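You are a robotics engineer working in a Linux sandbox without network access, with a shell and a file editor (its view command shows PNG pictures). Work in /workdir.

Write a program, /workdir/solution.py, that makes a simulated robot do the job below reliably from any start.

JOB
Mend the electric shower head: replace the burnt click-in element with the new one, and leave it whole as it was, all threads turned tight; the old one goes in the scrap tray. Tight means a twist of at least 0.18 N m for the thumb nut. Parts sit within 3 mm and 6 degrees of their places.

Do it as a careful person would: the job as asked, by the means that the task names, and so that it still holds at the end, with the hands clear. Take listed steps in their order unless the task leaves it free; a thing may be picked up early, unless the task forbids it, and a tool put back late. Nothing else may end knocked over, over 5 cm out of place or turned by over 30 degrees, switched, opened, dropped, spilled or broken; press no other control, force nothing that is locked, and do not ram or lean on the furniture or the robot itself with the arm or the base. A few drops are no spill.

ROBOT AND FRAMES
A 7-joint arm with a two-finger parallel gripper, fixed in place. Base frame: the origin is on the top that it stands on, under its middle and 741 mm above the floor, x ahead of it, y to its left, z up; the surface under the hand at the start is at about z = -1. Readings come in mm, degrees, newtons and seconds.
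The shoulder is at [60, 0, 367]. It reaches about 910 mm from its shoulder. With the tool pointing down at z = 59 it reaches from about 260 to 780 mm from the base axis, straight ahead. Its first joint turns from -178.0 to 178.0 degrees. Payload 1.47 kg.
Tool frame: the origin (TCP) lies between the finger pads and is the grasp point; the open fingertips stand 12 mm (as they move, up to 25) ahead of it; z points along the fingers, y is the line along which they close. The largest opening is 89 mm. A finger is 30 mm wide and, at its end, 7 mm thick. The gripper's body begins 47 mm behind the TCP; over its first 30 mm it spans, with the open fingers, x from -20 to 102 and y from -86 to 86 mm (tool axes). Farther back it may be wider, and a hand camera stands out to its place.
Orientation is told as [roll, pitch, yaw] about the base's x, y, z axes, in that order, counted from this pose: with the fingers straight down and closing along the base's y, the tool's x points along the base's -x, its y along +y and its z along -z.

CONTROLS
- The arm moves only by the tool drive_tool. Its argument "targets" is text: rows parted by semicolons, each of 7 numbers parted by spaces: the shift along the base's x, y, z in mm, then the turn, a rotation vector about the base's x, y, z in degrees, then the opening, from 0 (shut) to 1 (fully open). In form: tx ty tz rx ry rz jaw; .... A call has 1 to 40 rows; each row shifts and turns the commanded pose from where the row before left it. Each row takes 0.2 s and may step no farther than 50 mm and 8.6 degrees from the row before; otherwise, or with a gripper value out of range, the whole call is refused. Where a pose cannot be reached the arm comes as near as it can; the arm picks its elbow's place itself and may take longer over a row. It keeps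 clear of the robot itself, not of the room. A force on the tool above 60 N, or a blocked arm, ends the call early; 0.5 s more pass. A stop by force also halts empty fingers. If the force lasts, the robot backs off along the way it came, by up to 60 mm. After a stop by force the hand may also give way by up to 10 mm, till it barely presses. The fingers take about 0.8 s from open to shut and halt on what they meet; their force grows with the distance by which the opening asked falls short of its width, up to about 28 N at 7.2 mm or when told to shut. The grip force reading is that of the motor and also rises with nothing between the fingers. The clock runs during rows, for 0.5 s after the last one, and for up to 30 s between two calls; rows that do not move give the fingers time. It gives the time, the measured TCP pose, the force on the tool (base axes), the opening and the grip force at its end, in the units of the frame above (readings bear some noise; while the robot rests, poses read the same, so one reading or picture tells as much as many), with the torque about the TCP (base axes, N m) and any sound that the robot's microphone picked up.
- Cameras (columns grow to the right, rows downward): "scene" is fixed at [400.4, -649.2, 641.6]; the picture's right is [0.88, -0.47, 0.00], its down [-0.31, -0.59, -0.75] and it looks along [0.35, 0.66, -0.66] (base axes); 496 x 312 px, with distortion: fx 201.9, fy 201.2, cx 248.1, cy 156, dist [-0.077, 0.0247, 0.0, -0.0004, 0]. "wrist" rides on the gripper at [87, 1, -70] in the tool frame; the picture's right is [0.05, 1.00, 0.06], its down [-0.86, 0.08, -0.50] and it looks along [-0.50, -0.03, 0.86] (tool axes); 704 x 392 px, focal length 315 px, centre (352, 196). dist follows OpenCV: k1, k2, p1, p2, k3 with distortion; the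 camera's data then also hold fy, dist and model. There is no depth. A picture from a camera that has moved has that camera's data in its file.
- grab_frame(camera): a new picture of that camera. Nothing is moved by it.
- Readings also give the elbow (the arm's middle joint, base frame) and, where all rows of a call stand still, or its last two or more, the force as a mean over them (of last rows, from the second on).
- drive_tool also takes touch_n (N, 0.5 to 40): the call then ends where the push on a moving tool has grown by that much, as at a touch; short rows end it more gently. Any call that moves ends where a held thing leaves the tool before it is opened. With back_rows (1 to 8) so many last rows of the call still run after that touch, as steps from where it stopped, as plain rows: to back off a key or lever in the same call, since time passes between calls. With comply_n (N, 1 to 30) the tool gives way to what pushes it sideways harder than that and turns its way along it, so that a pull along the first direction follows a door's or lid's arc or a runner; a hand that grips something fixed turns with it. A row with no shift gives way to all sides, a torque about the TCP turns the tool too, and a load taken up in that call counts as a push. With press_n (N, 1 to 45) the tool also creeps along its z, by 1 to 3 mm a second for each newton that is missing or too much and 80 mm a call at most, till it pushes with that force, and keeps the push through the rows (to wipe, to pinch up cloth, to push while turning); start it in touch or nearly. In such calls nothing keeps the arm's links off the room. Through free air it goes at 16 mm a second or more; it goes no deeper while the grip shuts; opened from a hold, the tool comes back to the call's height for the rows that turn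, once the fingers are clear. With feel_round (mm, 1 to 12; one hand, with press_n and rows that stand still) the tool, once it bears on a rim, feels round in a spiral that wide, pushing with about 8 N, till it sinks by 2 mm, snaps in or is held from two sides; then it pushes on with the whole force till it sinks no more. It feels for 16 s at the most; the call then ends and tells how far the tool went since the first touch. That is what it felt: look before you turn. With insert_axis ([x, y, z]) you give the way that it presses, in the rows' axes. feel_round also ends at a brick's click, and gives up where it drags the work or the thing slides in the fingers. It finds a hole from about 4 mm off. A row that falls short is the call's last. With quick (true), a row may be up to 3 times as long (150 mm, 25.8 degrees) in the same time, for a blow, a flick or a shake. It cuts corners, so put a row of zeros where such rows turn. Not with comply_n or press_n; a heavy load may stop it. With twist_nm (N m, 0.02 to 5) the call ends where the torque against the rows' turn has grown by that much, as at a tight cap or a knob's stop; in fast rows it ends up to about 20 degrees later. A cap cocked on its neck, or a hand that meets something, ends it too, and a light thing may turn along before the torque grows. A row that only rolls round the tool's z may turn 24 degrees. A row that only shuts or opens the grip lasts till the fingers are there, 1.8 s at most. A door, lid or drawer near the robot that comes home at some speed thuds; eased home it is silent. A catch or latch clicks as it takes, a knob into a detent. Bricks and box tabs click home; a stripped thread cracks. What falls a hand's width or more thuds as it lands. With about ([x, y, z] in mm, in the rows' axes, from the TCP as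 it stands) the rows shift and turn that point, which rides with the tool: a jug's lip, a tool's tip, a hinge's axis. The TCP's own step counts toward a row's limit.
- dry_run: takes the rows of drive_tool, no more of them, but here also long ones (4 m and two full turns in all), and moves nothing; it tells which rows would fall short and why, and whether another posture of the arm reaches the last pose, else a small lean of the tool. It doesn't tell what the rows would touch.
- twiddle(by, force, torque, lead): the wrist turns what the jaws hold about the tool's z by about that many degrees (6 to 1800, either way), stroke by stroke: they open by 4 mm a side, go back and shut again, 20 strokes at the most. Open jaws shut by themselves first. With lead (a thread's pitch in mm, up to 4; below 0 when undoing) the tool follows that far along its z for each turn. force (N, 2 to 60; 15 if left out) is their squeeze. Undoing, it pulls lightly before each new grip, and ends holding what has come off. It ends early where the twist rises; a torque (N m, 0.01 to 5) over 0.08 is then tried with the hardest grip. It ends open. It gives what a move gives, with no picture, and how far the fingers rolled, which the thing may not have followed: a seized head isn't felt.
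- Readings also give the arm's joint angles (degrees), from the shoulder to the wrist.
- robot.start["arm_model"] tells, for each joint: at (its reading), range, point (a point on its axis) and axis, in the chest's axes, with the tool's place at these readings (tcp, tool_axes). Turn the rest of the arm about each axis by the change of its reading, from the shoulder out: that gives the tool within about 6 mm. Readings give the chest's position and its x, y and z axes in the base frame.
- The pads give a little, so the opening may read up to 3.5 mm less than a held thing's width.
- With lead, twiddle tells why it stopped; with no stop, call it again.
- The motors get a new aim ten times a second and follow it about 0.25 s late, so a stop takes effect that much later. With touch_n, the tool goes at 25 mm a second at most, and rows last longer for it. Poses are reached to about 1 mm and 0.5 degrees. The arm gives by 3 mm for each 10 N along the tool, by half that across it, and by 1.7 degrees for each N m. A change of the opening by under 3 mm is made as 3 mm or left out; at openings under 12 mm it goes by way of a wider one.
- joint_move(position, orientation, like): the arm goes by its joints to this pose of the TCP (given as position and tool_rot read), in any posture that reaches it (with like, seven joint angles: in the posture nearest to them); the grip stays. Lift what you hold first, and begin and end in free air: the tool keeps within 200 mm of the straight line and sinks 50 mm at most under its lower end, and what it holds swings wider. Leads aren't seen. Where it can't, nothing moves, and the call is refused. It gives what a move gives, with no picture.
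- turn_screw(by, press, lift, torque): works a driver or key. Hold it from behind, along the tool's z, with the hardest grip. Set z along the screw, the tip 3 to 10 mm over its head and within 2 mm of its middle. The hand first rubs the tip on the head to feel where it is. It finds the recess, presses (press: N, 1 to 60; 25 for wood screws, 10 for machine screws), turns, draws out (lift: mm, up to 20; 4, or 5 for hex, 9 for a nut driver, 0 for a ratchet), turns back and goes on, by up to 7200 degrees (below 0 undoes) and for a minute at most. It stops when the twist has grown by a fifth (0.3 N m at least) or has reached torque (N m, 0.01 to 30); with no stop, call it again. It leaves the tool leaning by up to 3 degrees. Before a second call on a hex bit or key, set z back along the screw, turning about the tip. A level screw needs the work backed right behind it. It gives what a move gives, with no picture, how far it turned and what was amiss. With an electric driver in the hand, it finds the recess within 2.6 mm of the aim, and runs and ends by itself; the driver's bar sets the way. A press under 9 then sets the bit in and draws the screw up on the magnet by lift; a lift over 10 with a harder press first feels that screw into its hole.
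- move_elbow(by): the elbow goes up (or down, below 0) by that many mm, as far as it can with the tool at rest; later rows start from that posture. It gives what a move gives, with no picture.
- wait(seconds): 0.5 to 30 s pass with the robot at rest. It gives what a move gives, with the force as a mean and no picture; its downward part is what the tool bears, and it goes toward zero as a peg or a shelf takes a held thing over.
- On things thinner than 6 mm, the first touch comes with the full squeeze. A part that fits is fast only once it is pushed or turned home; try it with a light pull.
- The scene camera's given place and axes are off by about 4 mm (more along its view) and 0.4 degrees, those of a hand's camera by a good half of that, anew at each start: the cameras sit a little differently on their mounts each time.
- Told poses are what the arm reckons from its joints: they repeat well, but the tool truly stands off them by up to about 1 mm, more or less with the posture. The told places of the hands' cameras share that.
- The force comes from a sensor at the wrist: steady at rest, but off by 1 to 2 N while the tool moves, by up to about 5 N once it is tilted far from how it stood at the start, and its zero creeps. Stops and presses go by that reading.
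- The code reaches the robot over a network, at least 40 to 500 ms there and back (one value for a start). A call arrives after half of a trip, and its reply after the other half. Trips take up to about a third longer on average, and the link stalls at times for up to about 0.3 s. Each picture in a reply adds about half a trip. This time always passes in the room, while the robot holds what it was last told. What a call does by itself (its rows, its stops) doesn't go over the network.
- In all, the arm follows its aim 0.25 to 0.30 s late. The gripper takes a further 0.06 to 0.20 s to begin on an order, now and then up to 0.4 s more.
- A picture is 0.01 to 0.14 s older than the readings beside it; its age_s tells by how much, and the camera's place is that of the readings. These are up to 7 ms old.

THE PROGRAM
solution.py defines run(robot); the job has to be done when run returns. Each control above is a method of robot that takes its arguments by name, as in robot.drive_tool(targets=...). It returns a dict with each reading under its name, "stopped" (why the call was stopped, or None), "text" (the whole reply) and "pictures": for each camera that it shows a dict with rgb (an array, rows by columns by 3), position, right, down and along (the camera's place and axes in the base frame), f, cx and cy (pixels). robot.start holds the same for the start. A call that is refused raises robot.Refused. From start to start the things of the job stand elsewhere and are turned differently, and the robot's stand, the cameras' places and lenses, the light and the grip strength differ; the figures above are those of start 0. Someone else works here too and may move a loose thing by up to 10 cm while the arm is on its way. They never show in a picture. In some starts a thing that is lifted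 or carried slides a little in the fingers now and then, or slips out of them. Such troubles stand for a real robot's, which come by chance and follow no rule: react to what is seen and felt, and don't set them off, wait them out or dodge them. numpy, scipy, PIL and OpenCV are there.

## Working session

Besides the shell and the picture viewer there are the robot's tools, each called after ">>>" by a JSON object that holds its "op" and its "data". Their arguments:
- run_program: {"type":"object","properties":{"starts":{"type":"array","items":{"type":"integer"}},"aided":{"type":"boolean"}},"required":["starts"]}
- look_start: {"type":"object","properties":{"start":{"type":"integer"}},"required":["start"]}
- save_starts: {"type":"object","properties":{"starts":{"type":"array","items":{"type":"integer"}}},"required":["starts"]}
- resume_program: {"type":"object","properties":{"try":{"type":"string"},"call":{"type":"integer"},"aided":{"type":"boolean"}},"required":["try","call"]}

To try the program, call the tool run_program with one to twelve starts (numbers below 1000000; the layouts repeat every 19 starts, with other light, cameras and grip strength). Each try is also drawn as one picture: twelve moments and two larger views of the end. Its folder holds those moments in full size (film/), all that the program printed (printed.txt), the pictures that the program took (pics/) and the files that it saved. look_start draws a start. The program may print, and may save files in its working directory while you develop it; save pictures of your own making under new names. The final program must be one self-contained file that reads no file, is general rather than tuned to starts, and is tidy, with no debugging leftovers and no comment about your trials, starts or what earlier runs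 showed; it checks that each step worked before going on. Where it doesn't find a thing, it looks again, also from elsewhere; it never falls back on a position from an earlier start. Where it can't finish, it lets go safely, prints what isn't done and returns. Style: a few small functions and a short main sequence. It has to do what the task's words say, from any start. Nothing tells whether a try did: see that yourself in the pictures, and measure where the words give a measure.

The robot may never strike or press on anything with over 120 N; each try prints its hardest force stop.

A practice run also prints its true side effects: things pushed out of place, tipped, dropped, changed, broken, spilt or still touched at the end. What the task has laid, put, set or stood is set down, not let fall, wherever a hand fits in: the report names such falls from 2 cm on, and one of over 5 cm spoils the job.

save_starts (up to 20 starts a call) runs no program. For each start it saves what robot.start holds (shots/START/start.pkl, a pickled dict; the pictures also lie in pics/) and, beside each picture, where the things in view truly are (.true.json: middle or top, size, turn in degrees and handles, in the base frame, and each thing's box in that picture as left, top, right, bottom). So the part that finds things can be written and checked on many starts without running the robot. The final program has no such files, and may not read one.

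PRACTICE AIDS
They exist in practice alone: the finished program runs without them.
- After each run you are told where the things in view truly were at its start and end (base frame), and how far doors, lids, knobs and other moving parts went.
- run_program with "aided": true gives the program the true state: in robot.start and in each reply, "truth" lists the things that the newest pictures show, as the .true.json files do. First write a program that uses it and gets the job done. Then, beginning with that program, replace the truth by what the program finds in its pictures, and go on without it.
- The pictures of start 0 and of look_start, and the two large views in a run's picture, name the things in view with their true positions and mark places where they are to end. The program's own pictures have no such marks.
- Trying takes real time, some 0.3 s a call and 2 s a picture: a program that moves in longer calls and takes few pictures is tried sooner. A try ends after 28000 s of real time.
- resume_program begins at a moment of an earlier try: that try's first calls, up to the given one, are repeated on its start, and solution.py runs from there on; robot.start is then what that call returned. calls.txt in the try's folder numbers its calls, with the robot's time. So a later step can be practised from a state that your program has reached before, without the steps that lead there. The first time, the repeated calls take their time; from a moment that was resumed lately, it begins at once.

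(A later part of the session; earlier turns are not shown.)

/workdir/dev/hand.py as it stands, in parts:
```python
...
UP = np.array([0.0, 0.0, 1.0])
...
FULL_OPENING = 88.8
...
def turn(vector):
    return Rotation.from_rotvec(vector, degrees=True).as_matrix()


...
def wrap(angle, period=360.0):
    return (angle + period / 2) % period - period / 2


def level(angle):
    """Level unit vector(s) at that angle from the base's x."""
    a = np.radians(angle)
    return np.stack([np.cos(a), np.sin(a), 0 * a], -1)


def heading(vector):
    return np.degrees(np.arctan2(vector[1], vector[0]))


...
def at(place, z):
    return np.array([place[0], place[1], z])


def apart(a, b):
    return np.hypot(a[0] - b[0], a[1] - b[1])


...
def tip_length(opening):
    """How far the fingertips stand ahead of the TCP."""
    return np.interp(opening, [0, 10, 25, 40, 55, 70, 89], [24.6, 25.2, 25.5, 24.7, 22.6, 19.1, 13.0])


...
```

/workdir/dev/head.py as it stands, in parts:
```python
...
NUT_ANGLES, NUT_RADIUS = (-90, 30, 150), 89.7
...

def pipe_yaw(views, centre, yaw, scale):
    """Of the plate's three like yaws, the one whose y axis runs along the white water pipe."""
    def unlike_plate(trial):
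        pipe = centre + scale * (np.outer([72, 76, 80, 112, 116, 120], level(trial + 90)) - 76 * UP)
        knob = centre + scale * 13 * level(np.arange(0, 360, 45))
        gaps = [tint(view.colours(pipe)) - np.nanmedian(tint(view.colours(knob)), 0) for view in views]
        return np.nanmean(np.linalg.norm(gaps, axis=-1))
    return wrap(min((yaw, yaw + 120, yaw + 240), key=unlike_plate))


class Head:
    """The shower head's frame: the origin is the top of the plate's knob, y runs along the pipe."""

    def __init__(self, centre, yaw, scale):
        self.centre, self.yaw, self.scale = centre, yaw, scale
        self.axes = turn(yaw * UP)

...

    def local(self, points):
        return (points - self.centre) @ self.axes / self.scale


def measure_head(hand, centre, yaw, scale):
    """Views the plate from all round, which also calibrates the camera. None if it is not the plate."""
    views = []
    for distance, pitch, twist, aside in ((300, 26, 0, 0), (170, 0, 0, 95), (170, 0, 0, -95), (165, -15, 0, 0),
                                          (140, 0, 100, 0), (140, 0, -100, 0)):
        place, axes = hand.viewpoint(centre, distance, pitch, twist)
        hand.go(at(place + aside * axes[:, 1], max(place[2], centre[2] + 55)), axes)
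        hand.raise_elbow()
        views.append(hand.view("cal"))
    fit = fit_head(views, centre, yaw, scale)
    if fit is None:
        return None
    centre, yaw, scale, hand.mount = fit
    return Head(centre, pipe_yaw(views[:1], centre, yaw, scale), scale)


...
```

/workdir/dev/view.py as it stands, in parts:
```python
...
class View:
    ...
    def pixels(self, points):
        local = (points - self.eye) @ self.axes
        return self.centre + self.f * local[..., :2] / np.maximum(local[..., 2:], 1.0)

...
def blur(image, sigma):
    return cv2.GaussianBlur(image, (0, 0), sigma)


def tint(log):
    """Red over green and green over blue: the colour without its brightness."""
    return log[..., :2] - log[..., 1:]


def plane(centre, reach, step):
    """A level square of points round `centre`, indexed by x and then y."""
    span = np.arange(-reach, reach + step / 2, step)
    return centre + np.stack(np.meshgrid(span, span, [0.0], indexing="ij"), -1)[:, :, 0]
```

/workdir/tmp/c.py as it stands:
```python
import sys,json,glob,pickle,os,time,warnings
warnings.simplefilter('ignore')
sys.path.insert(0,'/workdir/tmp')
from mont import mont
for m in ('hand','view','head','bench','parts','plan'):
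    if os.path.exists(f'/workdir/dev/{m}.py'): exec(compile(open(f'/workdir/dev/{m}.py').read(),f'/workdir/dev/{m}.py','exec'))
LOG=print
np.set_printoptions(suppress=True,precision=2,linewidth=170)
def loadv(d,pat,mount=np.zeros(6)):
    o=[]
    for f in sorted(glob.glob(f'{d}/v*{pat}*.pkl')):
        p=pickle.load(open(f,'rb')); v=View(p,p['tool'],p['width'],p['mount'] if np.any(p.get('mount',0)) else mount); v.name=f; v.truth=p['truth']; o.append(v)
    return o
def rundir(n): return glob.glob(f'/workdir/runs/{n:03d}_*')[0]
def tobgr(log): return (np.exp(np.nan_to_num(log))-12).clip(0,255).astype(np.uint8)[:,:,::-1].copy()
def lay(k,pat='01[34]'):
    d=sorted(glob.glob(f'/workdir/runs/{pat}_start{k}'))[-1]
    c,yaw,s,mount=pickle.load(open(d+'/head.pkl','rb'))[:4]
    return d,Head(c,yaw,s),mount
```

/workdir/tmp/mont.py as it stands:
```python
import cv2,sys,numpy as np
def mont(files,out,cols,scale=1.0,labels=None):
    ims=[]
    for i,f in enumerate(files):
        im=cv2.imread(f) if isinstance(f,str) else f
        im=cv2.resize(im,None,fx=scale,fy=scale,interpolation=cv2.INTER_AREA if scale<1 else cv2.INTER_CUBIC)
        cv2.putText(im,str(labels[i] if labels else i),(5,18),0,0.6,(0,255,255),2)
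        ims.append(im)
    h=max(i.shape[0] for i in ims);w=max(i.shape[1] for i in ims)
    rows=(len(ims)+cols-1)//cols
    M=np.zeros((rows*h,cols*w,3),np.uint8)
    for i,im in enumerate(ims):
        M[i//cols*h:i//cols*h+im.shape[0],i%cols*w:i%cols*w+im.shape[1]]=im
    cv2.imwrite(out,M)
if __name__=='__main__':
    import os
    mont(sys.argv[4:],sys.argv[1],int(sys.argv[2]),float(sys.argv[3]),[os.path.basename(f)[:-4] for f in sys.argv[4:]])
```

View /workdir/tmp/m1.png

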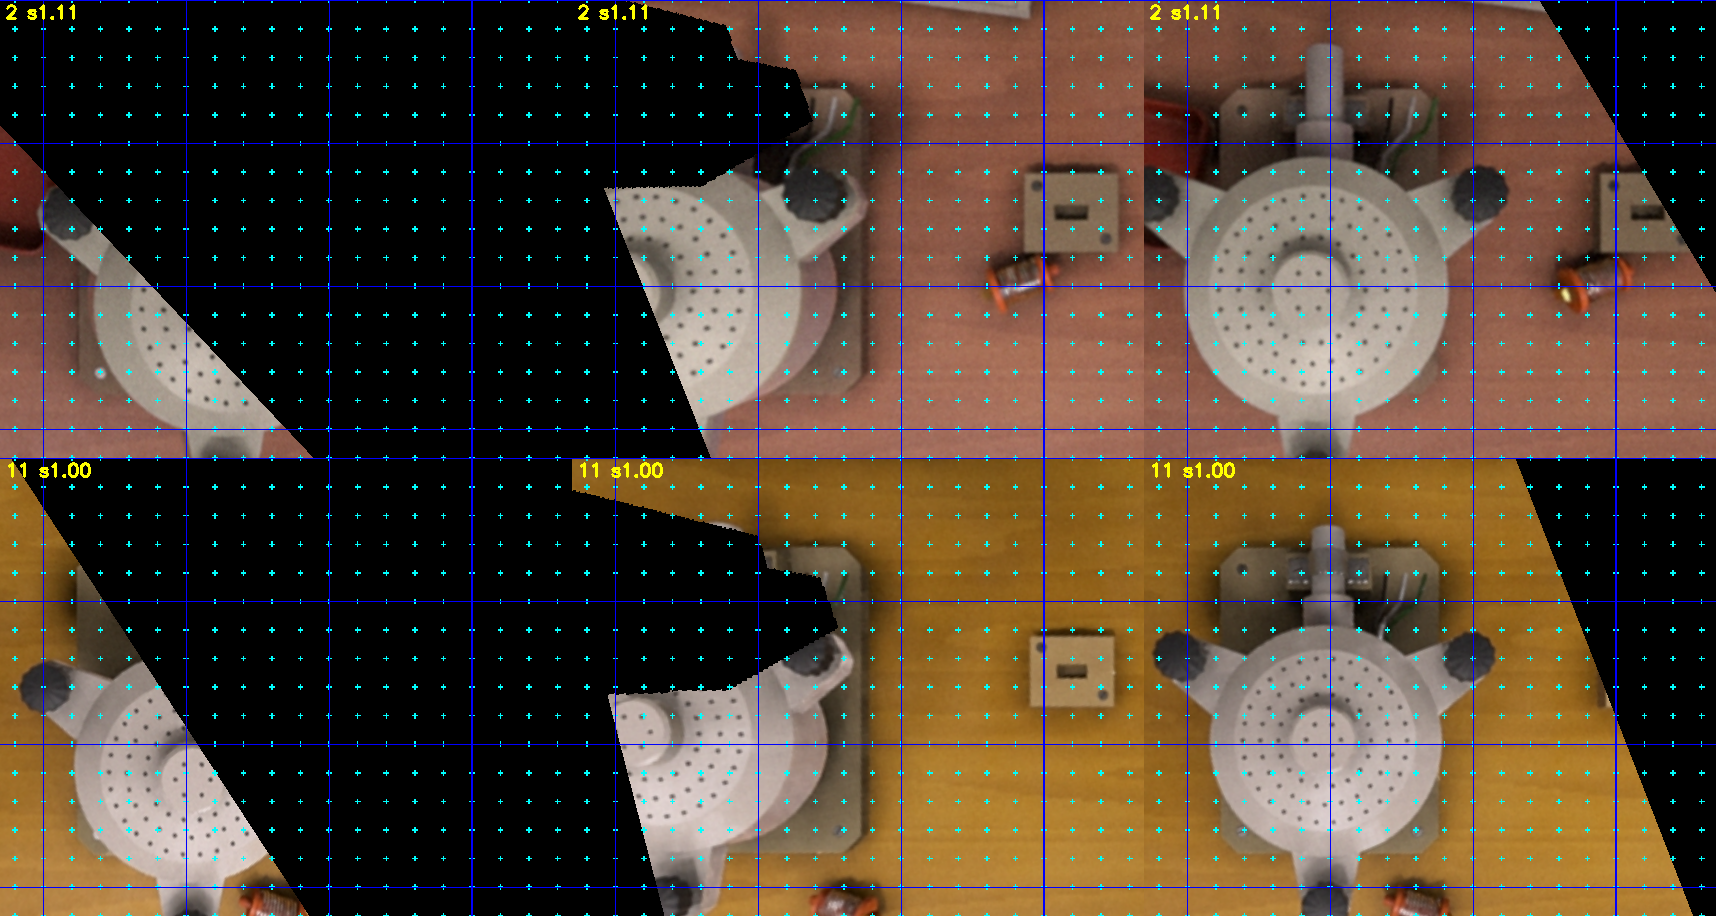

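```bash
cd /workdir; sed -n 1,45p runs/025_start12/log.txt | cut -c1-210; grep -h "fit_head\|TOUCH -\|TOUCH 0\|^HEAD" runs/025_start*/log.txt | cut -c1-170 | head -12
```

```text
fit_head [400.12 242.96 123.35   5.23   1.01   1.96  -2.26  -4.01  -0.12   0.03   0.06] [78, 74, 74, 66, 74, 75] 0.17510168758431077
HEAD [400.12 242.96 123.35] 5.230641113510302 1.0056579224663542 27.3
TOUCH 0.2496861447136638
     truth survey new element [357.0, 94.0, 4.0] [28.0, 28.0, 50.0] -169.0 94 [-12.0, 20.0]
     truth survey scrap tray [199.0, 218.0, -5.0] [107.0, 90.0] -176.0
     truth survey scrap tray [199.0, 218.0, 5.0] [113.0, 95.0, 29.0] -176.0 0 [-9.0, 20.0]
     truth survey new element [357.0, 94.0, 4.0] [28.0, 28.0, 50.0] -169.0 94 [-12.0, 20.0]
     truth survey scrap tray [199.0, 218.0, -5.0] [107.0, 90.0] -176.0
     truth survey new element [357.0, 94.0, 4.0] [28.0, 28.0, 50.0] -169.0 94 [-12.0, 20.0]
     truth survey scrap tray [199.0, 218.0, -5.0] [107.0, 90.0] -176.0
nut t 55.6 p 408.3 153.7 121.0 d -0.0 0.6 -0.1 rot -0.1 -0.1 83.9 F -2.0 0.5 0.5 T -0.03 0.0 0.02 w 24.5 j7 116  
   HAND nut on [ 0.76  0.26 21.  ] tilt 0 yaw -168.0 w 24.5
stroke t 58.8 p 408.3 153.8 121.8 d -0.0 0.7 -0.3 rot -0.1 0.0 -35.9 F -2.0 -0.7 -0.2 T 0.01 -0.07 -0.01 w 24.5 j7 -117  
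pull t 59.8 p 408.3 153.8 121.8 d -0.0 0.7 -2.5 rot -0.2 0.0 -36.0 F -1.1 -0.9 -6.3 T 0.03 -0.06 0.02 w 24.7 j7 -117  
stroke t 66.5 p 408.8 153.3 122.1 d 0.5 0.2 -0.7 rot 0.0 -0.2 -36.2 F 0.7 -2.4 -0.1 T 0.01 -0.04 0.02 w 24.7 j7 -117  
pull t 67.4 p 408.8 153.2 122.2 d 0.5 0.1 -2.4 rot 0.2 -0.3 -36.2 F 0.8 -2.7 -2.3 T 0.1 -0.18 -0.01 w 24.7 j7 -117  
stroke t 74.3 p 409.0 153.4 122.8 d 0.7 0.3 -0.4 rot 0.1 -0.2 -36.0 F 0.9 -2.3 -0.1 T 0.0 -0.12 0.03 w 25.2 j7 -118  
pull t 75.3 p 409.0 153.4 122.9 d 0.7 0.3 -2.4 rot 0.0 -0.2 -36.0 F 2.1 -2.2 -2.3 T -0.03 -0.11 -0.01 w 25.2 j7 -118  
stroke t 82.2 p 409.0 153.4 123.7 d 0.7 0.3 -0.2 rot -0.2 -0.1 -36.1 F -0.1 -3.7 -0.1 T -0.12 -0.15 -0.02 w 24.7 j7 -118  
pull t 83.2 p 408.9 153.3 123.7 d 0.6 0.2 -2.5 rot 0.0 -0.1 -36.0 F 3.0 -2.5 -7.4 T 0.09 -0.14 -0.01 w 24.7 j7 -118  
stroke t 90.1 p 408.5 153.7 124.4 d 0.2 0.6 -0.3 rot 0.1 -0.3 -36.1 F -1.4 -3.7 -0.3 T 0.05 -0.12 -0.01 w 24.7 j7 -118  
pull t 91.0 p 408.5 153.7 124.4 d 0.2 0.6 -2.5 rot 0.2 -0.3 -36.1 F 3.2 -1.5 -7.1 T -0.02 -0.12 -0.01 w 24.7 j7 -118  
stroke t 97.7 p 408.5 153.9 125.8 d 0.2 0.8 0.4 rot 0.1 -0.1 -36.1 F -1.2 -0.4 -0.4 T -0.03 -0.02 0.0 w 25.2 j7 -118  
pull t 98.7 p 408.8 154.1 128.6 d 0.5 1.0 0.3 rot 0.0 -0.1 -36.3 F -0.7 -0.4 -0.8 T 0.06 -0.1 -0.01 w 25.2 j7 -118  
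pull2 t 100.0 p 409.2 154.0 134.8 d 0.9 0.9 0.5 rot 0.1 -0.1 -36.3 F -0.3 -0.2 -0.3 T 0.03 -0.05 -0.01 w 25.2 j7 -118  
OFF 5 4.6648341411864465
   HAND nut off [ 0.2  -0.15 20.8 ] tilt 0 yaw -167.0 w 25.2
lift t 101.6 p 407.9 154.4 168.8 d -0.4 1.3 0.2 rot 0.0 -0.1 -36.3 F -0.2 -0.2 -0.2 T 0.03 -0.02 0.01 w 25.2 j7 -120  
   HAND nut lifted [-0.28 -0.26 20.8 ] tilt 0 yaw -167.0 w 25.2
   HAND nut low [ 0.57  0.38 20.  ] tilt 0 yaw 63.0 w 25.2
put -1.6 t 110.0 p 620.7 143.0 21.9 d 0.5 0.3 0.0 rot -0.1 -0.1 -165.8 F 0.0 -0.1 0.0 T 0.03 -0.02 0.0 w 25.2 j7 -6 stopped in row 7: TOUCH's line, as far along as the tool got 
   HAND nut parked [ 0.84  1.33 65.1 ] tilt 0 yaw 63.0 w 41.3
nut t 121.9 p 473.3 295.7 121.0 d -0.5 0.7 -0.1 rot 0.1 -0.1 95.5 F -2.4 -0.8 1.4 T 0.02 0.2 0.05 w 25.2 j7 108  
   HAND nut on [ 1.8  -0.57 22.  ] tilt 0 yaw 5.0 w 25.2
stroke t 125.2 p 474.4 294.3 121.9 d 0.6 -0.7 -0.2 rot 0.0 -0.2 -24.7 F -1.2 -3.0 0.4 T 0.06 -0.06 0.0 w 25.2 j7 -107  
pull t 126.2 p 474.4 294.3 121.9 d 0.6 -0.7 -2.5 rot 0.1 -0.3 -24.5 F 2.3 -1.2 -6.2 T 0.08 -0.14 0.01 w 25.2 j7 -107  
stroke t 132.8 p 474.8 294.1 123.1 d 1.0 -0.9 0.2 rot 0.1 -0.2 -24.2 F 0.3 -2.8 0.3 T 0.0 -0.04 -0.01 w 25.2 j7 -107  
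pull t 133.8 p 474.8 294.1 123.1 d 1.0 -0.9 -2.5 rot 0.1 -0.2 -24.2 F 1.9 -1.9 -3.9 T 0.03 -0.08 0.0 w 25.2 j7 -107  
stroke t 140.5 p 474.3 294.2 123.9 d 0.5 -0.8 -0.2 rot 0.1 -0.2 -24.7 F -1.6 -3.5 1.1 T 0.05 -0.06 -0.01 w 25.2 j7 -107  
pull t 141.4 p 474.2 294.2 123.9 d 0.4 -0.8 -2.5 rot 0.1 -0.2 -24.6 F 1.6 -1.6 -4.3 T 0.08 -0.13 0.01 w 25.2 j7 -107  
stroke t 148.3 p 474.6 294.2 124.7 d 0.8 -0.8 -0.2 rot 0.1 -0.1 -24.4 F -0.3 -3.9 0.1 T 0.12 -0.08 -0.01 w 25.2 j7 -107  
pull t 149.3 p 474.6 294.2 124.7 d 0.8 -0.8 -2.5 rot 0.1 -0.2 -24.4 F 1.5 -2.3 -4.1 T 0.1 -0.14 0.01 w 25.2 j7 -107  
stroke t 156.0 p 473.7 294.4 125.3 d -0.1 -0.6 -0.4 rot 0.0 -0.2 -24.5 F -3.2 -3.7 1.3 T 0.1 -0.1 -0.01 w 25.2 j7 -107  
pull t 156.9 p 473.7 294.4 125.3 d -0.1 -0.6 -2.5 rot 0.0 -0.2 -24.4 F -1.0 -2.9 -3.5 T 0.06 -0.08 0.01 w 25.2 j7 -107  
stroke t 164.0 p 474.5 294.3 125.9 d 0.7 -0.7 -0.4 rot 0.0 -0.3 -24.5 F -0.9 -3.3 -0.1 T 0.02 -0.16 -0.01 w 25.2 j7 -107  
fit_head [452.26 292.57 130.14  14.29   1.06  -1.3   -1.84  -5.01  -0.08  -0.01   0.07] [78, 74, 74, 70, 76, 76] 0.18594849717140025
HEAD [452.26 292.57 130.14] 14.29312089693562 1.0585786288141132 20.2
TOUCH -0.13812149783703376
fit_head [576.56 125.58 140.63  -4.66   1.07   0.41  -2.93   1.82  -0.16  -0.21   0.07] [78, 74, 73, 73, 75, 78] 0.19121556787450772
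HEAD [576.56 125.58 140.63] -4.660938280526409 1.0746208762450693 23.0
TOUCH 0.46939374333848605
fit_head [437.55  87.29 130.54 -14.56   1.     1.98   0.5   -2.33   0.19   0.14   0.01] [78, 74, 74, 74, 75, 77] 0.20712135239617688
HEAD [437.55  87.29 130.54] -14.558214266070365 0.9977491430961015 26.8
TOUCH -0.4366457786918829
fit_head [400.12 242.96 123.35   5.23   1.01   1.96  -2.26  -4.01  -0.12   0.03   0.06] [78, 74, 74, 66, 74, 75] 0.17510168758431077
HEAD [400.12 242.96 123.35] 5.230641113510302 1.0056579224663542 27.3
TOUCH 0.2496861447136638
```

```bash
cd /workdir && grep -v HAND runs/024_start2/log.txt | tail -42 | cut -c1-190; tail -30 dev/e2.py | cut -c1-260
```

```text
{'name': 'thumb nut', 'centre': [438.0, 175.0, 112.0], 'size': [28.0, 28.0, 23.0], 'yaw': -84.0, 'tilt': 0, 'foot_top_z': [100.0, 123.0]}
grip t 10.2 p 438.3 175.5 130.8 d 0.3 0.5 -1.2 rot -0.3 -0.1 -35.0 F 1.2 1.8 0.7 T -0.02 0.02 0.02 w 28.0 j7 -120  
do t 18.1 p 438.4 175.2 130.2 d 0.4 0.2 -1.8 rot -0.1 0.0 145.0 F 3.9 3.2 0.1 T -0.06 0.07 0.01 w 28.0 j7 51  
 [(96.0, [100.0, 122.0])]
do t 30.3 p 438.7 175.2 131.1 d 0.7 0.2 -0.9 rot -0.1 0.0 144.8 F 3.2 2.6 0.0 T -0.11 0.08 0.01 w 28.0 j7 51  
 [(-84.0, [99.0, 122.0])]
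do t 42.3 p 438.4 175.4 131.1 d 0.4 0.4 -0.9 rot -0.2 -0.1 144.8 F 0.2 0.3 0.3 T -0.01 0.05 -0.01 w 28.0 j7 51  
 [(95.0, [99.0, 121.0])]
do t 51.1 p 438.7 175.6 131.1 d 0.0 0.0 0.0 rot -0.2 0.1 -121.9 F 0.9 0.6 0.4 T -0.03 0.03 -0.13 w 28.0 j7 -37 stopped in row 19: the torque grew by the amount asked; the commanded pose is n
 [(8.0, [98.0, 121.0])]
tighten t 52.1 p 438.7 175.6 131.1 d 0.0 0.0 0.0 rot -0.1 0.1 -122.5 F 1.0 -0.1 0.3 T -0.11 0.06 0.05 w 28.0 j7 -36  
tighten t 53.0 p 438.7 175.6 131.1 d 0.0 0.0 0.0 rot -0.1 0.1 -123.5 F 0.3 -0.4 0.9 T 0.15 0.25 0.15 w 28.0 j7 -35  
tighten t 53.8 p 438.7 175.6 131.1 d 0.0 0.0 0.0 rot -0.1 0.1 -124.4 F 0.3 0.5 0.0 T -0.19 -0.17 0.12 w 28.0 j7 -34  
tighten t 54.6 p 438.7 175.6 131.1 d 0.0 0.0 0.0 rot -0.1 0.1 -125.5 F 0.3 0.3 -0.1 T -0.19 -0.17 0.17 w 28.0 j7 -33  
tighten t 55.5 p 438.7 175.6 131.1 d 0.0 0.0 0.0 rot -0.1 0.1 -126.3 F 0.6 -0.3 0.1 T 0.06 0.17 0.13 w 28.0 j7 -32  
tighten t 56.3 p 438.7 175.6 131.1 d 0.0 0.0 0.0 rot 0.0 0.0 -127.4 F 0.3 -0.2 0.2 T 0.15 0.2 0.2 w 28.0 j7 -31  
tighten t 57.2 p 438.5 175.7 130.8 d -0.2 0.1 -0.3 rot 0.0 0.0 -128.4 F 0.3 -0.2 0.0 T 0.15 0.16 0.25 w 28.0 j7 -30  
tighten t 58.0 p 438.5 175.7 130.8 d -0.2 0.1 -0.3 rot 0.0 0.0 -129.3 F 0.5 0.1 0.0 T -0.21 -0.17 0.15 w 28.0 j7 -29  
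tighten t 58.9 p 438.5 175.7 130.8 d -0.2 0.1 -0.3 rot 0.0 0.0 -130.3 F 0.4 0.0 0.1 T 0.14 0.18 0.25 w 28.0 j7 -28  
tighten t 59.7 p 438.5 175.7 130.8 d -0.2 0.1 -0.3 rot 0.0 0.0 -131.2 F 0.2 0.3 -0.1 T 0.12 0.17 0.27 w 28.0 j7 -28  
tighten t 60.5 p 438.5 175.7 130.8 d -0.2 0.1 -0.3 rot 0.0 0.0 -132.5 F 0.1 0.3 -0.1 T 0.1 0.16 0.29 w 28.0 j7 -26  
tighten t 61.4 p 438.5 175.7 130.8 d -0.2 0.1 -0.3 rot 0.1 0.0 -133.2 F 0.1 0.4 -0.2 T 0.0 0.03 0.29 w 28.0 j7 -26  
tighten t 62.4 p 438.6 175.6 130.7 d -0.1 0.0 -0.4 rot -0.1 0.1 -134.5 F 0.5 -0.1 -0.1 T -0.06 0.05 0.16 w 28.0 j7 -25  
tighten t 63.2 p 438.6 175.7 130.7 d -0.1 0.1 -0.4 rot -0.1 0.1 -135.1 F 0.0 0.3 0.3 T -0.06 -0.01 0.3 w 28.0 j7 -24  
tight [(-3.0, [98.0, 121.0])]
over t 64.4 p 438.7 175.8 130.7 d 0.0 0.2 -0.4 rot 0.0 0.1 -139.0 F 1.1 -0.2 -0.2 T 0.11 0.14 0.28 w 28.0 j7 -20  
over t 65.4 p 438.9 175.9 130.7 d 0.2 0.3 -0.4 rot 0.0 0.2 -143.4 F 0.9 0.2 -0.2 T 0.0 0.06 0.29 w 28.0 j7 -16  
over t 66.4 p 438.8 175.8 130.6 d 0.1 0.2 -0.5 rot 0.0 0.2 -147.5 F 0.3 0.0 0.1 T 0.06 0.13 0.23 w 27.7 j7 -12  
over t 67.5 p 438.9 175.8 130.6 d 0.2 0.2 -0.5 rot 0.0 0.2 -151.3 F 0.7 0.2 -0.1 T 0.05 0.11 0.22 w 27.7 j7 -8  
over t 68.5 p 439.0 175.8 130.6 d 0.3 0.2 -0.5 rot 0.0 0.2 -155.4 F 0.7 -0.3 -0.1 T -0.15 -0.08 0.16 w 28.0 j7 -4  
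over t 69.6 p 439.0 175.8 130.6 d 0.3 0.2 -0.5 rot 0.0 0.2 -159.3 F 0.5 -0.2 0.0 T 0.04 0.06 0.22 w 28.0 j7 -1  
over t 70.6 p 439.0 175.7 130.6 d 0.3 0.1 -0.5 rot 0.0 0.2 -163.3 F 0.3 -0.2 0.2 T -0.06 0.04 0.25 w 27.7 j7 3  
over t 71.7 p 439.2 175.3 130.5 d 0.5 -0.3 -0.6 rot -0.1 0.2 -167.3 F 0.9 0.6 -0.1 T -0.02 0.08 0.38 w 27.7 j7 7  
over [(-8.0, [98.0, 121.0])]
end [(-8.0, [98.0, 121.0])]
def run(robot):
    import sys; sys.stdout=open('log.txt','w',1)
    h=Hand(robot); H=find_head(h); c=H.centre
    print('HEAD',c,H.yaw,H.scale,h.now['time'])
    pickle.dump((c,H.yaw,H.scale,h.mount),open('head.pkl','wb'))
    h.go(c+45*UP,downward(easy_yaw(c)),0); h.grip(0); h.line(c+32*UP); h.rise(-15,1,touch_n=2); print('TOUCH',h.place[2]-24.6-c[2]); h.rise(150,40)
    for x,y in ((-200,-60),(0,-200),(230,-100),(200,70)):
        h.go(*h.overhead(at(H.point(x,y),0),430),88.8); h.view('survey')
    p=at(H.point(90,-220),200)
    h.go(p,downward(easy_yaw(p)),0); h.go(at(p,35)); h.rise(-25,1,touch_n=2); print('TABLE',h.place[2]-24.6,c[2]-h.place[2]+24.6,H.scale); h.rise(200,40)
```

```bash
cd /workdir && cat > dev/bench.py <<'EOF'


# ---------------------------------------------------------------- the bench

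# Places to look down on, in the head's axes; the first four show all of the bench that is needed.
STATIONS = ((-230, 90), (-130, -230), (130, -230), (230, 90), (0, -130), (130, 0), (-130, 0), (380, -100), (-380, -100))


def ramp(value, zero, one):
    return np.clip((value - zero) / (one - zero), 0, 1)


def gaps(points, solid):
    """Distances to a solid: (middle, axes, half sizes, rounding) of an upright box with rounded sides."""
    middle, axes, half, rounding = solid
    out = np.maximum(abs((points - middle) @ axes) - half, 0)
    return np.hypot(np.maximum(np.hypot(out[..., 0], out[..., 1]) - rounding, 0), out[..., 2])


class Bench:
    """The bench top round the head: its colour, its bare places and what stands on it."""

    def __init__(self, head):
        self.head, self.parts = head, []
        self.top = head.point(z=-108.5)[2] - 24
        self.fixture = self.fixture_solids(head.scale)

    def point(self, x, y, z=0.0):
        return at(self.head.centre, self.top) + self.head.axes @ [x, y, z]

    def local(self, points):
        return (points - self.point(0, 0)) @ self.head.axes

    def fixture_solids(self, s):
        """The head with its ears, pipe and base plate, and the slotted block beside it."""
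        axes, height = self.head.axes, self.head.centre[2] - self.top
        ears = [(self.head.point(*(70 * level(a) - 36 * UP)), axes @ turn(a * UP), [19 * s, 0, 26 * s], 15 * s) for a in NUT_ANGLES]
        return ears + [(self.point(0, 30), axes, [60, 90, 18], 15), (self.point(220, 50), axes, np.multiply([29, 24, 15], s), 0),
                       (self.point(0, 95), axes, [30, 45, 70 * s], 0), (self.point(0, 0), axes, [0, 0, height], 18 * s),
                       (self.point(0, 0), axes, [0, 0, height - 20 * s], 62 * s)]

    def survey(self, hand):
        """Learns the top's colour, where it is bare, and where the leaflet's slope begins."""
        views = []
        for station in STATIONS[:4]:
            hand.go(*hand.overhead(self.point(*station), 430), FULL_OPENING)
            views.append(hand.view("survey"))
        flat = plane(np.zeros(3), 600, 5.0)
        self.grid = self.point(0, 0) + flat @ self.head.axes.T
        colours = np.array([view.colours(self.grid) for view in views])
        front = (abs(flat[..., 0]) < 200) & (abs(flat[..., 1] + 250) < 100)
        self.wood = np.nanmedian(tint(colours[:, front]), (0, 1)) - self.head.white
        bare = (self.likeness(colours, "wood") > 0.5).any(0) & (flat[..., 1] > -390)
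        paper = ndimage.binary_opening(~bare & (flat[..., 1] > 135), np.ones((1, 9))) | (flat[..., 1] > 330)
        self.slope_foot = flat[:, 0, 0], ndimage.minimum_filter(flat[0, paper.argmax(1), 1], 7) - 5
        self.room = 5.0 * ndimage.distance_transform_edt(ndimage.median_filter(bare, 5))
        return views

    def likeness(self, log, colour):
        """How much each log colour looks like the named one, from 0 to 1."""
        tints = tint(log) - self.head.white
        red, yellow, woody = tints[..., 0], tints[..., 1], tints @ self.wood / (self.wood @ self.wood)
        redder, grey = ramp(red - self.wood[0], 0.1, 0.3), ramp(woody, 0.8, 0.5) * ramp(abs(red), 0.4, 0.25)
        return {"wood": ramp(woody, 0.4, 0.7) * (1 - redder),
                "orange": redder * ramp(yellow, 0.15, 0.4),
                "red": redder * ramp(yellow, 0.55, 0.35),
                "green": ramp(red, 0.0, -0.3) * ramp(yellow, -0.2, 0.0),
                "blue": ramp(yellow, -0.05, -0.3),
                "grey": grey * ramp(yellow, -0.35, -0.2)}[colour].astype(np.float32)

    def clearance(self, points, but=None):
        """Distances from these points to the nearest thing that stands on the bench or behind it."""
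        x, y, z = np.moveaxis(self.local(points), -1, 0)
        slope = np.maximum(0.34 * z - 0.94 * (y - np.interp(x, *self.slope_foot)), z - 300)
        solids = self.fixture + [part.solid() for part in self.parts if part is not but]
        return np.min([slope, 380 - y] + [gaps(points, solid) for solid in solids], 0)
EOF
cat > dev/parts.py <<'EOF'


# ---------------------------------------------------------------- loose parts

LYING = turn([0, 94.5, 0])


def rod(radius, low, high, upper_radius=None):
    circle = level(np.arange(0, 360, 15))
    return np.vstack([radius * circle + low * UP, (upper_radius or radius) * circle + high * UP])


def plate_ear(angle):
    return np.array([[x, side * y, z] for x, y in ((54, 22), (96, 11), (103, 5)) for side in (-1, 1) for z in (0, 4)]) @ turn(angle * UP).T


ELEMENT = [rod(7, 0, 7), rod(14, 7, 11), rod(11.6, 11, 39), rod(11.6, 39, 42), rod(4, 42, 50)]
PLATE = [*map(plate_ear, NUT_ANGLES), rod(61, 0, 8), rod(61, 8, 21, 47), rod(17, 21, 40)]
# Colour, convex pieces, width at the grip, height of the fingertips on it, height of its foot in the head.
KINDS = {"thumb nut": ("grey", [rod(6.5, 0, 8), rod(12.4, 8, 20.4)], 25, 6, -35.3),
         "spray plate": ("grey", PLATE, 34, 29, -40),
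         "restrictor": ("red", [rod(4, 0, 10), rod(15, 10, 18)], 30, 11.5, -38.3),
         "strainer": ("green", [rod(40, 0, 3), rod(17.5, 3, 12)], 36, 5, -41),
         "chamber": ("grey", [rod(27, 0, 59), rod(11, 59, 70)], 54, 43, -99.8),
         "spacer": ("blue", [rod(19, 0, 10)], 38, 2.2, -56.8),
         "burnt element": ("grey", ELEMENT, 23.2, 17, -98.8),
         "new element": ("orange", ELEMENT, 23.2, 17, -98.8)}


class Part:
    """A loose thing: its shape about its middle, and where it was last known to be."""

    def __init__(self, name, head, offset=(0.0, 0.0)):
        self.name, self.scale = name, head.scale
        self.colour, pieces, width, hold, foot = KINDS[name]
        self.set_shape([head.scale * piece for piece in pieces])
        self.shares = (0.6, 1, 0.3, 1, 1) if name == "new element" else self.shares
        self.width = width * head.scale
        self.grip_height = hold * head.scale - self.half + tip_length(self.width)
        self.seat = head.point(*offset, foot) + self.half * UP
        self.middle, self.frame, self.park, self.below = self.seat, head.axes, None, 0.0

    def set_shape(self, pieces):
        points = np.vstack(pieces)
        self.half, self.radius = points[:, 2].max() / 2, np.hypot(points[:, 0], points[:, 1]).max()
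        self.pieces, self.shares = [piece - self.half * UP for piece in pieces], [1] * len(pieces)

    upright = property(lambda self: self.frame[2, 2] > 0.7)

    def solid(self):
        return self.middle - self.below / 2 * UP, np.eye(3), [0, 0, self.half + self.below / 2], self.radius

    def stances(self):
        """The ways it may rest: (height of its middle, frames)."""
        yaws = range(-60, 60, 6) if self.name == "spray plate" else [0]
        standing = self.half + self.below, [turn(yaw * UP) @ (self.frame if self.upright else np.eye(3)) for yaw in yaws]
        lying = 12.9 * self.scale, [turn(yaw * UP) @ LYING for yaw in range(0, 360, 12)]
        return [standing, lying] if "element" in self.name else [standing]


class Tray(Part):
    def __init__(self):
        self.name, self.colour, self.middle, self.frame = "scrap tray", "red", None, np.eye(3)
        self.set_shape([np.array([[a * x, b * y, z] for x, y, z in ((54, 45, 0), (57, 47, 29)) for a in (-1, 1) for b in (-1, 1)])])

    def solid(self):
        return self.middle, self.frame, [52, 42, self.half + 2], 10

    def stances(self):
        return [(self.half, [turn(yaw * UP) for yaw in range(0, 180, 9)])]


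def silhouette(part, middle, frame, eye, size, cell):
    """The part as it looks from `eye` against the level plane through its middle, and a window round it."""
    image = np.zeros((6 * size + 3,) * 2, np.float32)
    eye_height = (eye - middle) @ frame[:, 2]
    for piece, share in sorted(zip(part.pieces, part.shares), key=lambda p: -abs(p[0][:, 2].mean() - eye_height)):
        rays = middle + piece @ frame.T - eye
        flat = eye - middle + rays * (middle[2] - eye[2]) / rays[:, 2:]
        corners = np.round((3 * flat[:, 1::-1] / cell + 3 * size + 1) * 16).astype(np.int32)
        cv2.fillConvexPoly(image, cv2.convexHull(np.ascontiguousarray(corners)), share, shift=4)
    shape = blur(cv2.resize(image, None, fx=1 / 3, fy=1 / 3, interpolation=cv2.INTER_AREA), 0.7)
    return shape, (ndimage.distance_transform_edt(shape < 0.1) * cell < 6).astype(np.float32)


def match(bench, part, views, middle, frames, reach, cell):
    """For each frame the (score, middle, frame) at which the part's outline best covers its colour in the views."""
    size = int((part.radius + 1.6 * part.half + 8) / cell)
    grid = plane(middle, (round(reach / cell) + size) * cell, cell)
    maps = [bench.likeness(view.colours(grid), part.colour) for view in views]
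    maps = [(np.nan_to_num(like), np.where(np.isnan(like), 0.25, 1).astype(np.float32)) for like in maps]
    places, fits = grid[size:-size, size:-size].reshape(-1, 3), []
    for frame in frames:
        common = total = 0
        for view, (like, seen) in zip(views, maps):
            shape, window = silhouette(part, middle, frame, view.eye, size, cell)
            common = common + cv2.matchTemplate(like, shape, cv2.TM_CCORR)
            total = total + cv2.matchTemplate(like ** 2, window, cv2.TM_CCORR) + cv2.matchTemplate(seen, shape ** 2, cv2.TM_CCORR)
        score = 2 * common / total
        fits.append((score.max(), places[score.argmax()], frame))
    return sorted(fits, key=lambda fit: -fit[0])


def sight(bench, part, views, near, reach):
    """The best (score, middle, frame) of the part at rest within `reach` of a place."""
    fits = []
    for height, frames in part.stances():
        cell = max(part.radius, 20) / 40
        for _, middle, frame in match(bench, part, views, at(near, bench.top + height), frames, reach, 2.5 * cell)[:4]:
            turned = [turn(yaw * UP) @ frame for yaw in (np.arange(-5, 5.1) if len(frames) > 1 else [0])]
            fits.append(match(bench, part, views, middle, turned, 8 * cell, min(cell, 1.0))[0])
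    return max(fits, key=lambda fit: fit[0])
EOF
python - <<'EOF'
import re
p='/workdir/dev/head.py'; s=open(p).read()
s=s.replace('''def pipe_yaw(views, centre, yaw, scale):''','''def pipe_yaw(view, white, centre, yaw, scale):''')
s=s.replace('''        knob = centre + scale * 13 * level(np.arange(0, 360, 45))
        gaps = [tint(view.colours(pipe)) - np.nanmedian(tint(view.colours(knob)), 0) for view in views]
        return np.nanmean(np.linalg.norm(gaps, axis=-1))
''','''        return np.nanmean(np.linalg.norm(tint(view.colours(pipe)) - white, axis=-1))
''')
s=s.replace('''    def __init__(self, centre, yaw, scale):
        self.centre, self.yaw, self.scale = centre, yaw, scale
''','''    def __init__(self, centre, yaw, scale, white=None):
        self.centre, self.yaw, self.scale, self.white = centre, yaw, scale, white
''')
s=s.replace('''
    def local(self, points):
        return (points - self.centre) @ self.axes / self.scale
''','')
s=s.replace('''    return Head(centre, pipe_yaw(views[:1], centre, yaw, scale), scale)''','''    white = np.nanmedian(tint(views[0].colours(centre + 13 * scale * level(np.arange(0, 360, 10)))), 0)
    return Head(centre, pipe_yaw(views[0], white, centre, yaw, scale), scale, white)''')
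open(p,'w').write(s)
EOF
cat >> tmp/c.py <<'EOF'
class FakeHand:
    def __init__(s,V): s.V=list(V)
    def go(s,*a): pass
    def overhead(s,*a): return (0,0)
    def view(s,t): s.V=s.V[1:]+s.V[:1]; return s.V[-1]
def mkbench(k,pat='01[34]'):
    d,H,mount=lay(k,pat)
    H.white=np.nanmedian(tint(loadv(d,'cal',mount)[0].colours(H.centre+13*H.scale*level(np.arange(0,360,10)))),0)
    B=Bench(H); V=B.survey(FakeHand(loadv(d,'survey',mount)[:4])); B.d=d; B.mount=mount
    return B,V
def truth(V,name):
    return [t for v in V for t in v.truth or [] if t['name']==name and 'centre' in t]
def overlay(im,v,part,m,f,col=(255,255,0)):
    for pc in part.pieces:
        cv2.polylines(im,[cv2.convexHull((v.pixels(m+pc@f.T)*16).astype(np.int32))],True,col,1,cv2.LINE_AA,4)
EOF
cat > tmp/t7.py <<'EOF'
exec(open('/workdir/tmp/c.py').read())
ims=[];lab=[];R={}
for k in range(19):
    B,V=mkbench(k); E=Part('new element',B.head); T=Tray(); t0=time.time()
    t=truth(V,'new element')[0]; c=np.array(t['centre']); tt=truth(V,'scrap tray')[0]
    out=[sight(B,E,[v],v.points(v.centre,B.top),300) for v in V]
    o2=max([sight(B,T,[v],v.points(v.centre,B.top),300) for v in V],key=lambda o:o[0])
    print(k,B.wood,' '.join('%.2f/%.0f/%s'%(o[0],apart(o[1],c),'up' if o[2][2,2]>.7 else '%.0f'%wrap(heading(o[2][:,2]))) for o in out),'tray %.2f %.0f %.0f'%(o2[0],apart(o2[1],tt['centre']),wrap(heading(o2[2][:,0])-tt['yaw'],180)),tt['size'],'%.1fs'%(time.time()-t0))
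    o=sight(B,E,V,c,20); R[k]=(o,o2); print('      all %.2f %.1f %.0f'%(o[0],apart(o[1],c),heading(o[2][:,2])))
    im=np.dstack([(B.room*2).clip(0,255).astype(np.uint8)]*3); im[B.room==0]=(0,0,120); im[np.arange(241),((B.slope_foot[1]+600)/5).astype(int)]=(0,255,0)
    ims.append(np.rot90(im).copy());lab.append(k)
mont(ims,'/workdir/tmp/m1.png',7,1,lab); pickle.dump(R,open('/workdir/tmp/poses.pkl','wb'))
EOF
python tmp/t7.py
```

```text
0 [0.16 0.77] 0.73/184/-171 0.83/2/-65 0.69/283/-167 0.03/651/up tray 0.98 2 1 [119.0, 97.0, 29.0] 4.0s
      all 0.72 0.9 -67
1 [0.38 0.5 ] 0.24/485/-96 0.77/0/19 0.69/2/19 0.68/3/20 tray 0.92 3 0 [113.0, 97.0, 28.0] 4.1s
      all 0.66 1.5 19
2 [0.3  0.08] 0.60/499/-161 0.88/4/43 0.77/2/31 0.72/3/29 tray 0.95 2 -1 [116.0, 100.0, 30.0] 4.3s
      all 0.75 1.2 33
3 [0.31 0.09] 0.59/438/up 0.73/474/91 0.72/482/-41 0.68/2/148 tray 0.99 0 1 [113.0, 93.0, 28.0] 4.2s
      all 0.70 0.8 147
4 [0.35 0.25] 0.08/451/-153 0.81/8/122 0.83/5/121 0.76/8/121 tray 0.96 3 1 [116.0, 94.0, 29.0] 4.3s
      all 0.62 5.8 119
5 [0.32 0.21] 0.43/520/81 0.87/5/63 0.74/5/64 0.72/7/65 tray 0.97 6 0 [117.0, 100.0, 29.0] 4.0s
      all 0.61 4.7 64
6 [0.28 0.56] 0.65/397/51 0.70/374/142 0.82/0/-16 0.80/1/-16 tray 0.98 2 0 [119.0, 98.0, 28.0] 4.1s
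      all 0.81 0.7 -15
7 [0.3  0.67] 0.45/688/up 0.58/753/137 0.84/1/-37 0.75/2/-38 tray 0.97 1 0 [120.0, 97.0, 28.0] 4.0s
      all 0.74 1.2 -37
8 [0.2  0.87] 0.72/324/152 0.86/1/35 0.83/1/36 0.86/1/36 tray 0.94 1 -1 [115.0, 98.0, 30.0] 4.1s
      all 0.81 0.5 35
9 [0.34 0.85] 0.55/420/87 0.65/619/23 0.86/4/51 0.83/2/52 tray 0.98 2 0 [117.0, 93.0, 30.0] 3.9s
      all 0.77 4.1 49
10 [0.18 0.71] 0.71/488/-85 0.73/643/176 0.86/3/-135 0.81/2/-135 tray 0.93 1 -1 [111.0, 96.0, 29.0] 4.0s
      all 0.81 2.8 -135
11 [0.22 0.63] 0.77/582/177 0.84/1/146 0.86/0/149 0.77/1/149 tray 0.99 1 0 [116.0, 95.0, 29.0] 4.0s
      all 0.81 0.5 148
12 [0.35 0.44] 0.71/272/-151 0.83/0/-168 0.72/408/14 0.37/9/142 tray 0.98 1 1 [113.0, 95.0, 29.0] 4.0s
      all 0.70 0.9 -167
13 [0.21 0.5 ] 0.75/496/-71 0.74/562/-125 0.85/1/57 0.84/1/56 tray 0.99 1 0 [113.0, 93.0, 30.0] 4.2s
      all 0.71 0.8 57
14 [0.24 0.28] 0.74/1/122 0.80/1/123 0.80/2/131 0.35/202/up tray 0.99 1 0 [112.0, 96.0, 29.0] 4.4s
      all 0.73 0.9 123
15 [0.3  0.16] 0.09/761/111 0.09/358/-101 0.82/2/50 0.76/1/51 tray 0.99 1 0 [119.0, 94.0, 29.0] 4.3s
      all 0.81 1.6 51
16 [0.14 0.53] 0.69/702/148 0.74/564/-103 0.72/500/169 0.80/1/-139 tray 0.99 2 0 [117.0, 96.0, 28.0] 4.2s
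      all 0.77 1.3 -137
17 [0.28 1.14] 0.61/408/-117 0.71/318/-161 0.82/1/76 0.85/1/75 tray 0.98 1 0 [112.0, 96.0, 30.0] 4.0s
      all 0.81 0.5 75
18 [0.35 0.33] 0.57/304/35 0.68/346/148 0.16/10/23 0.60/1/179 tray 0.97 1 0 [116.0, 96.0, 29.0] 4.1s
      all 0.40 1.1 178
```

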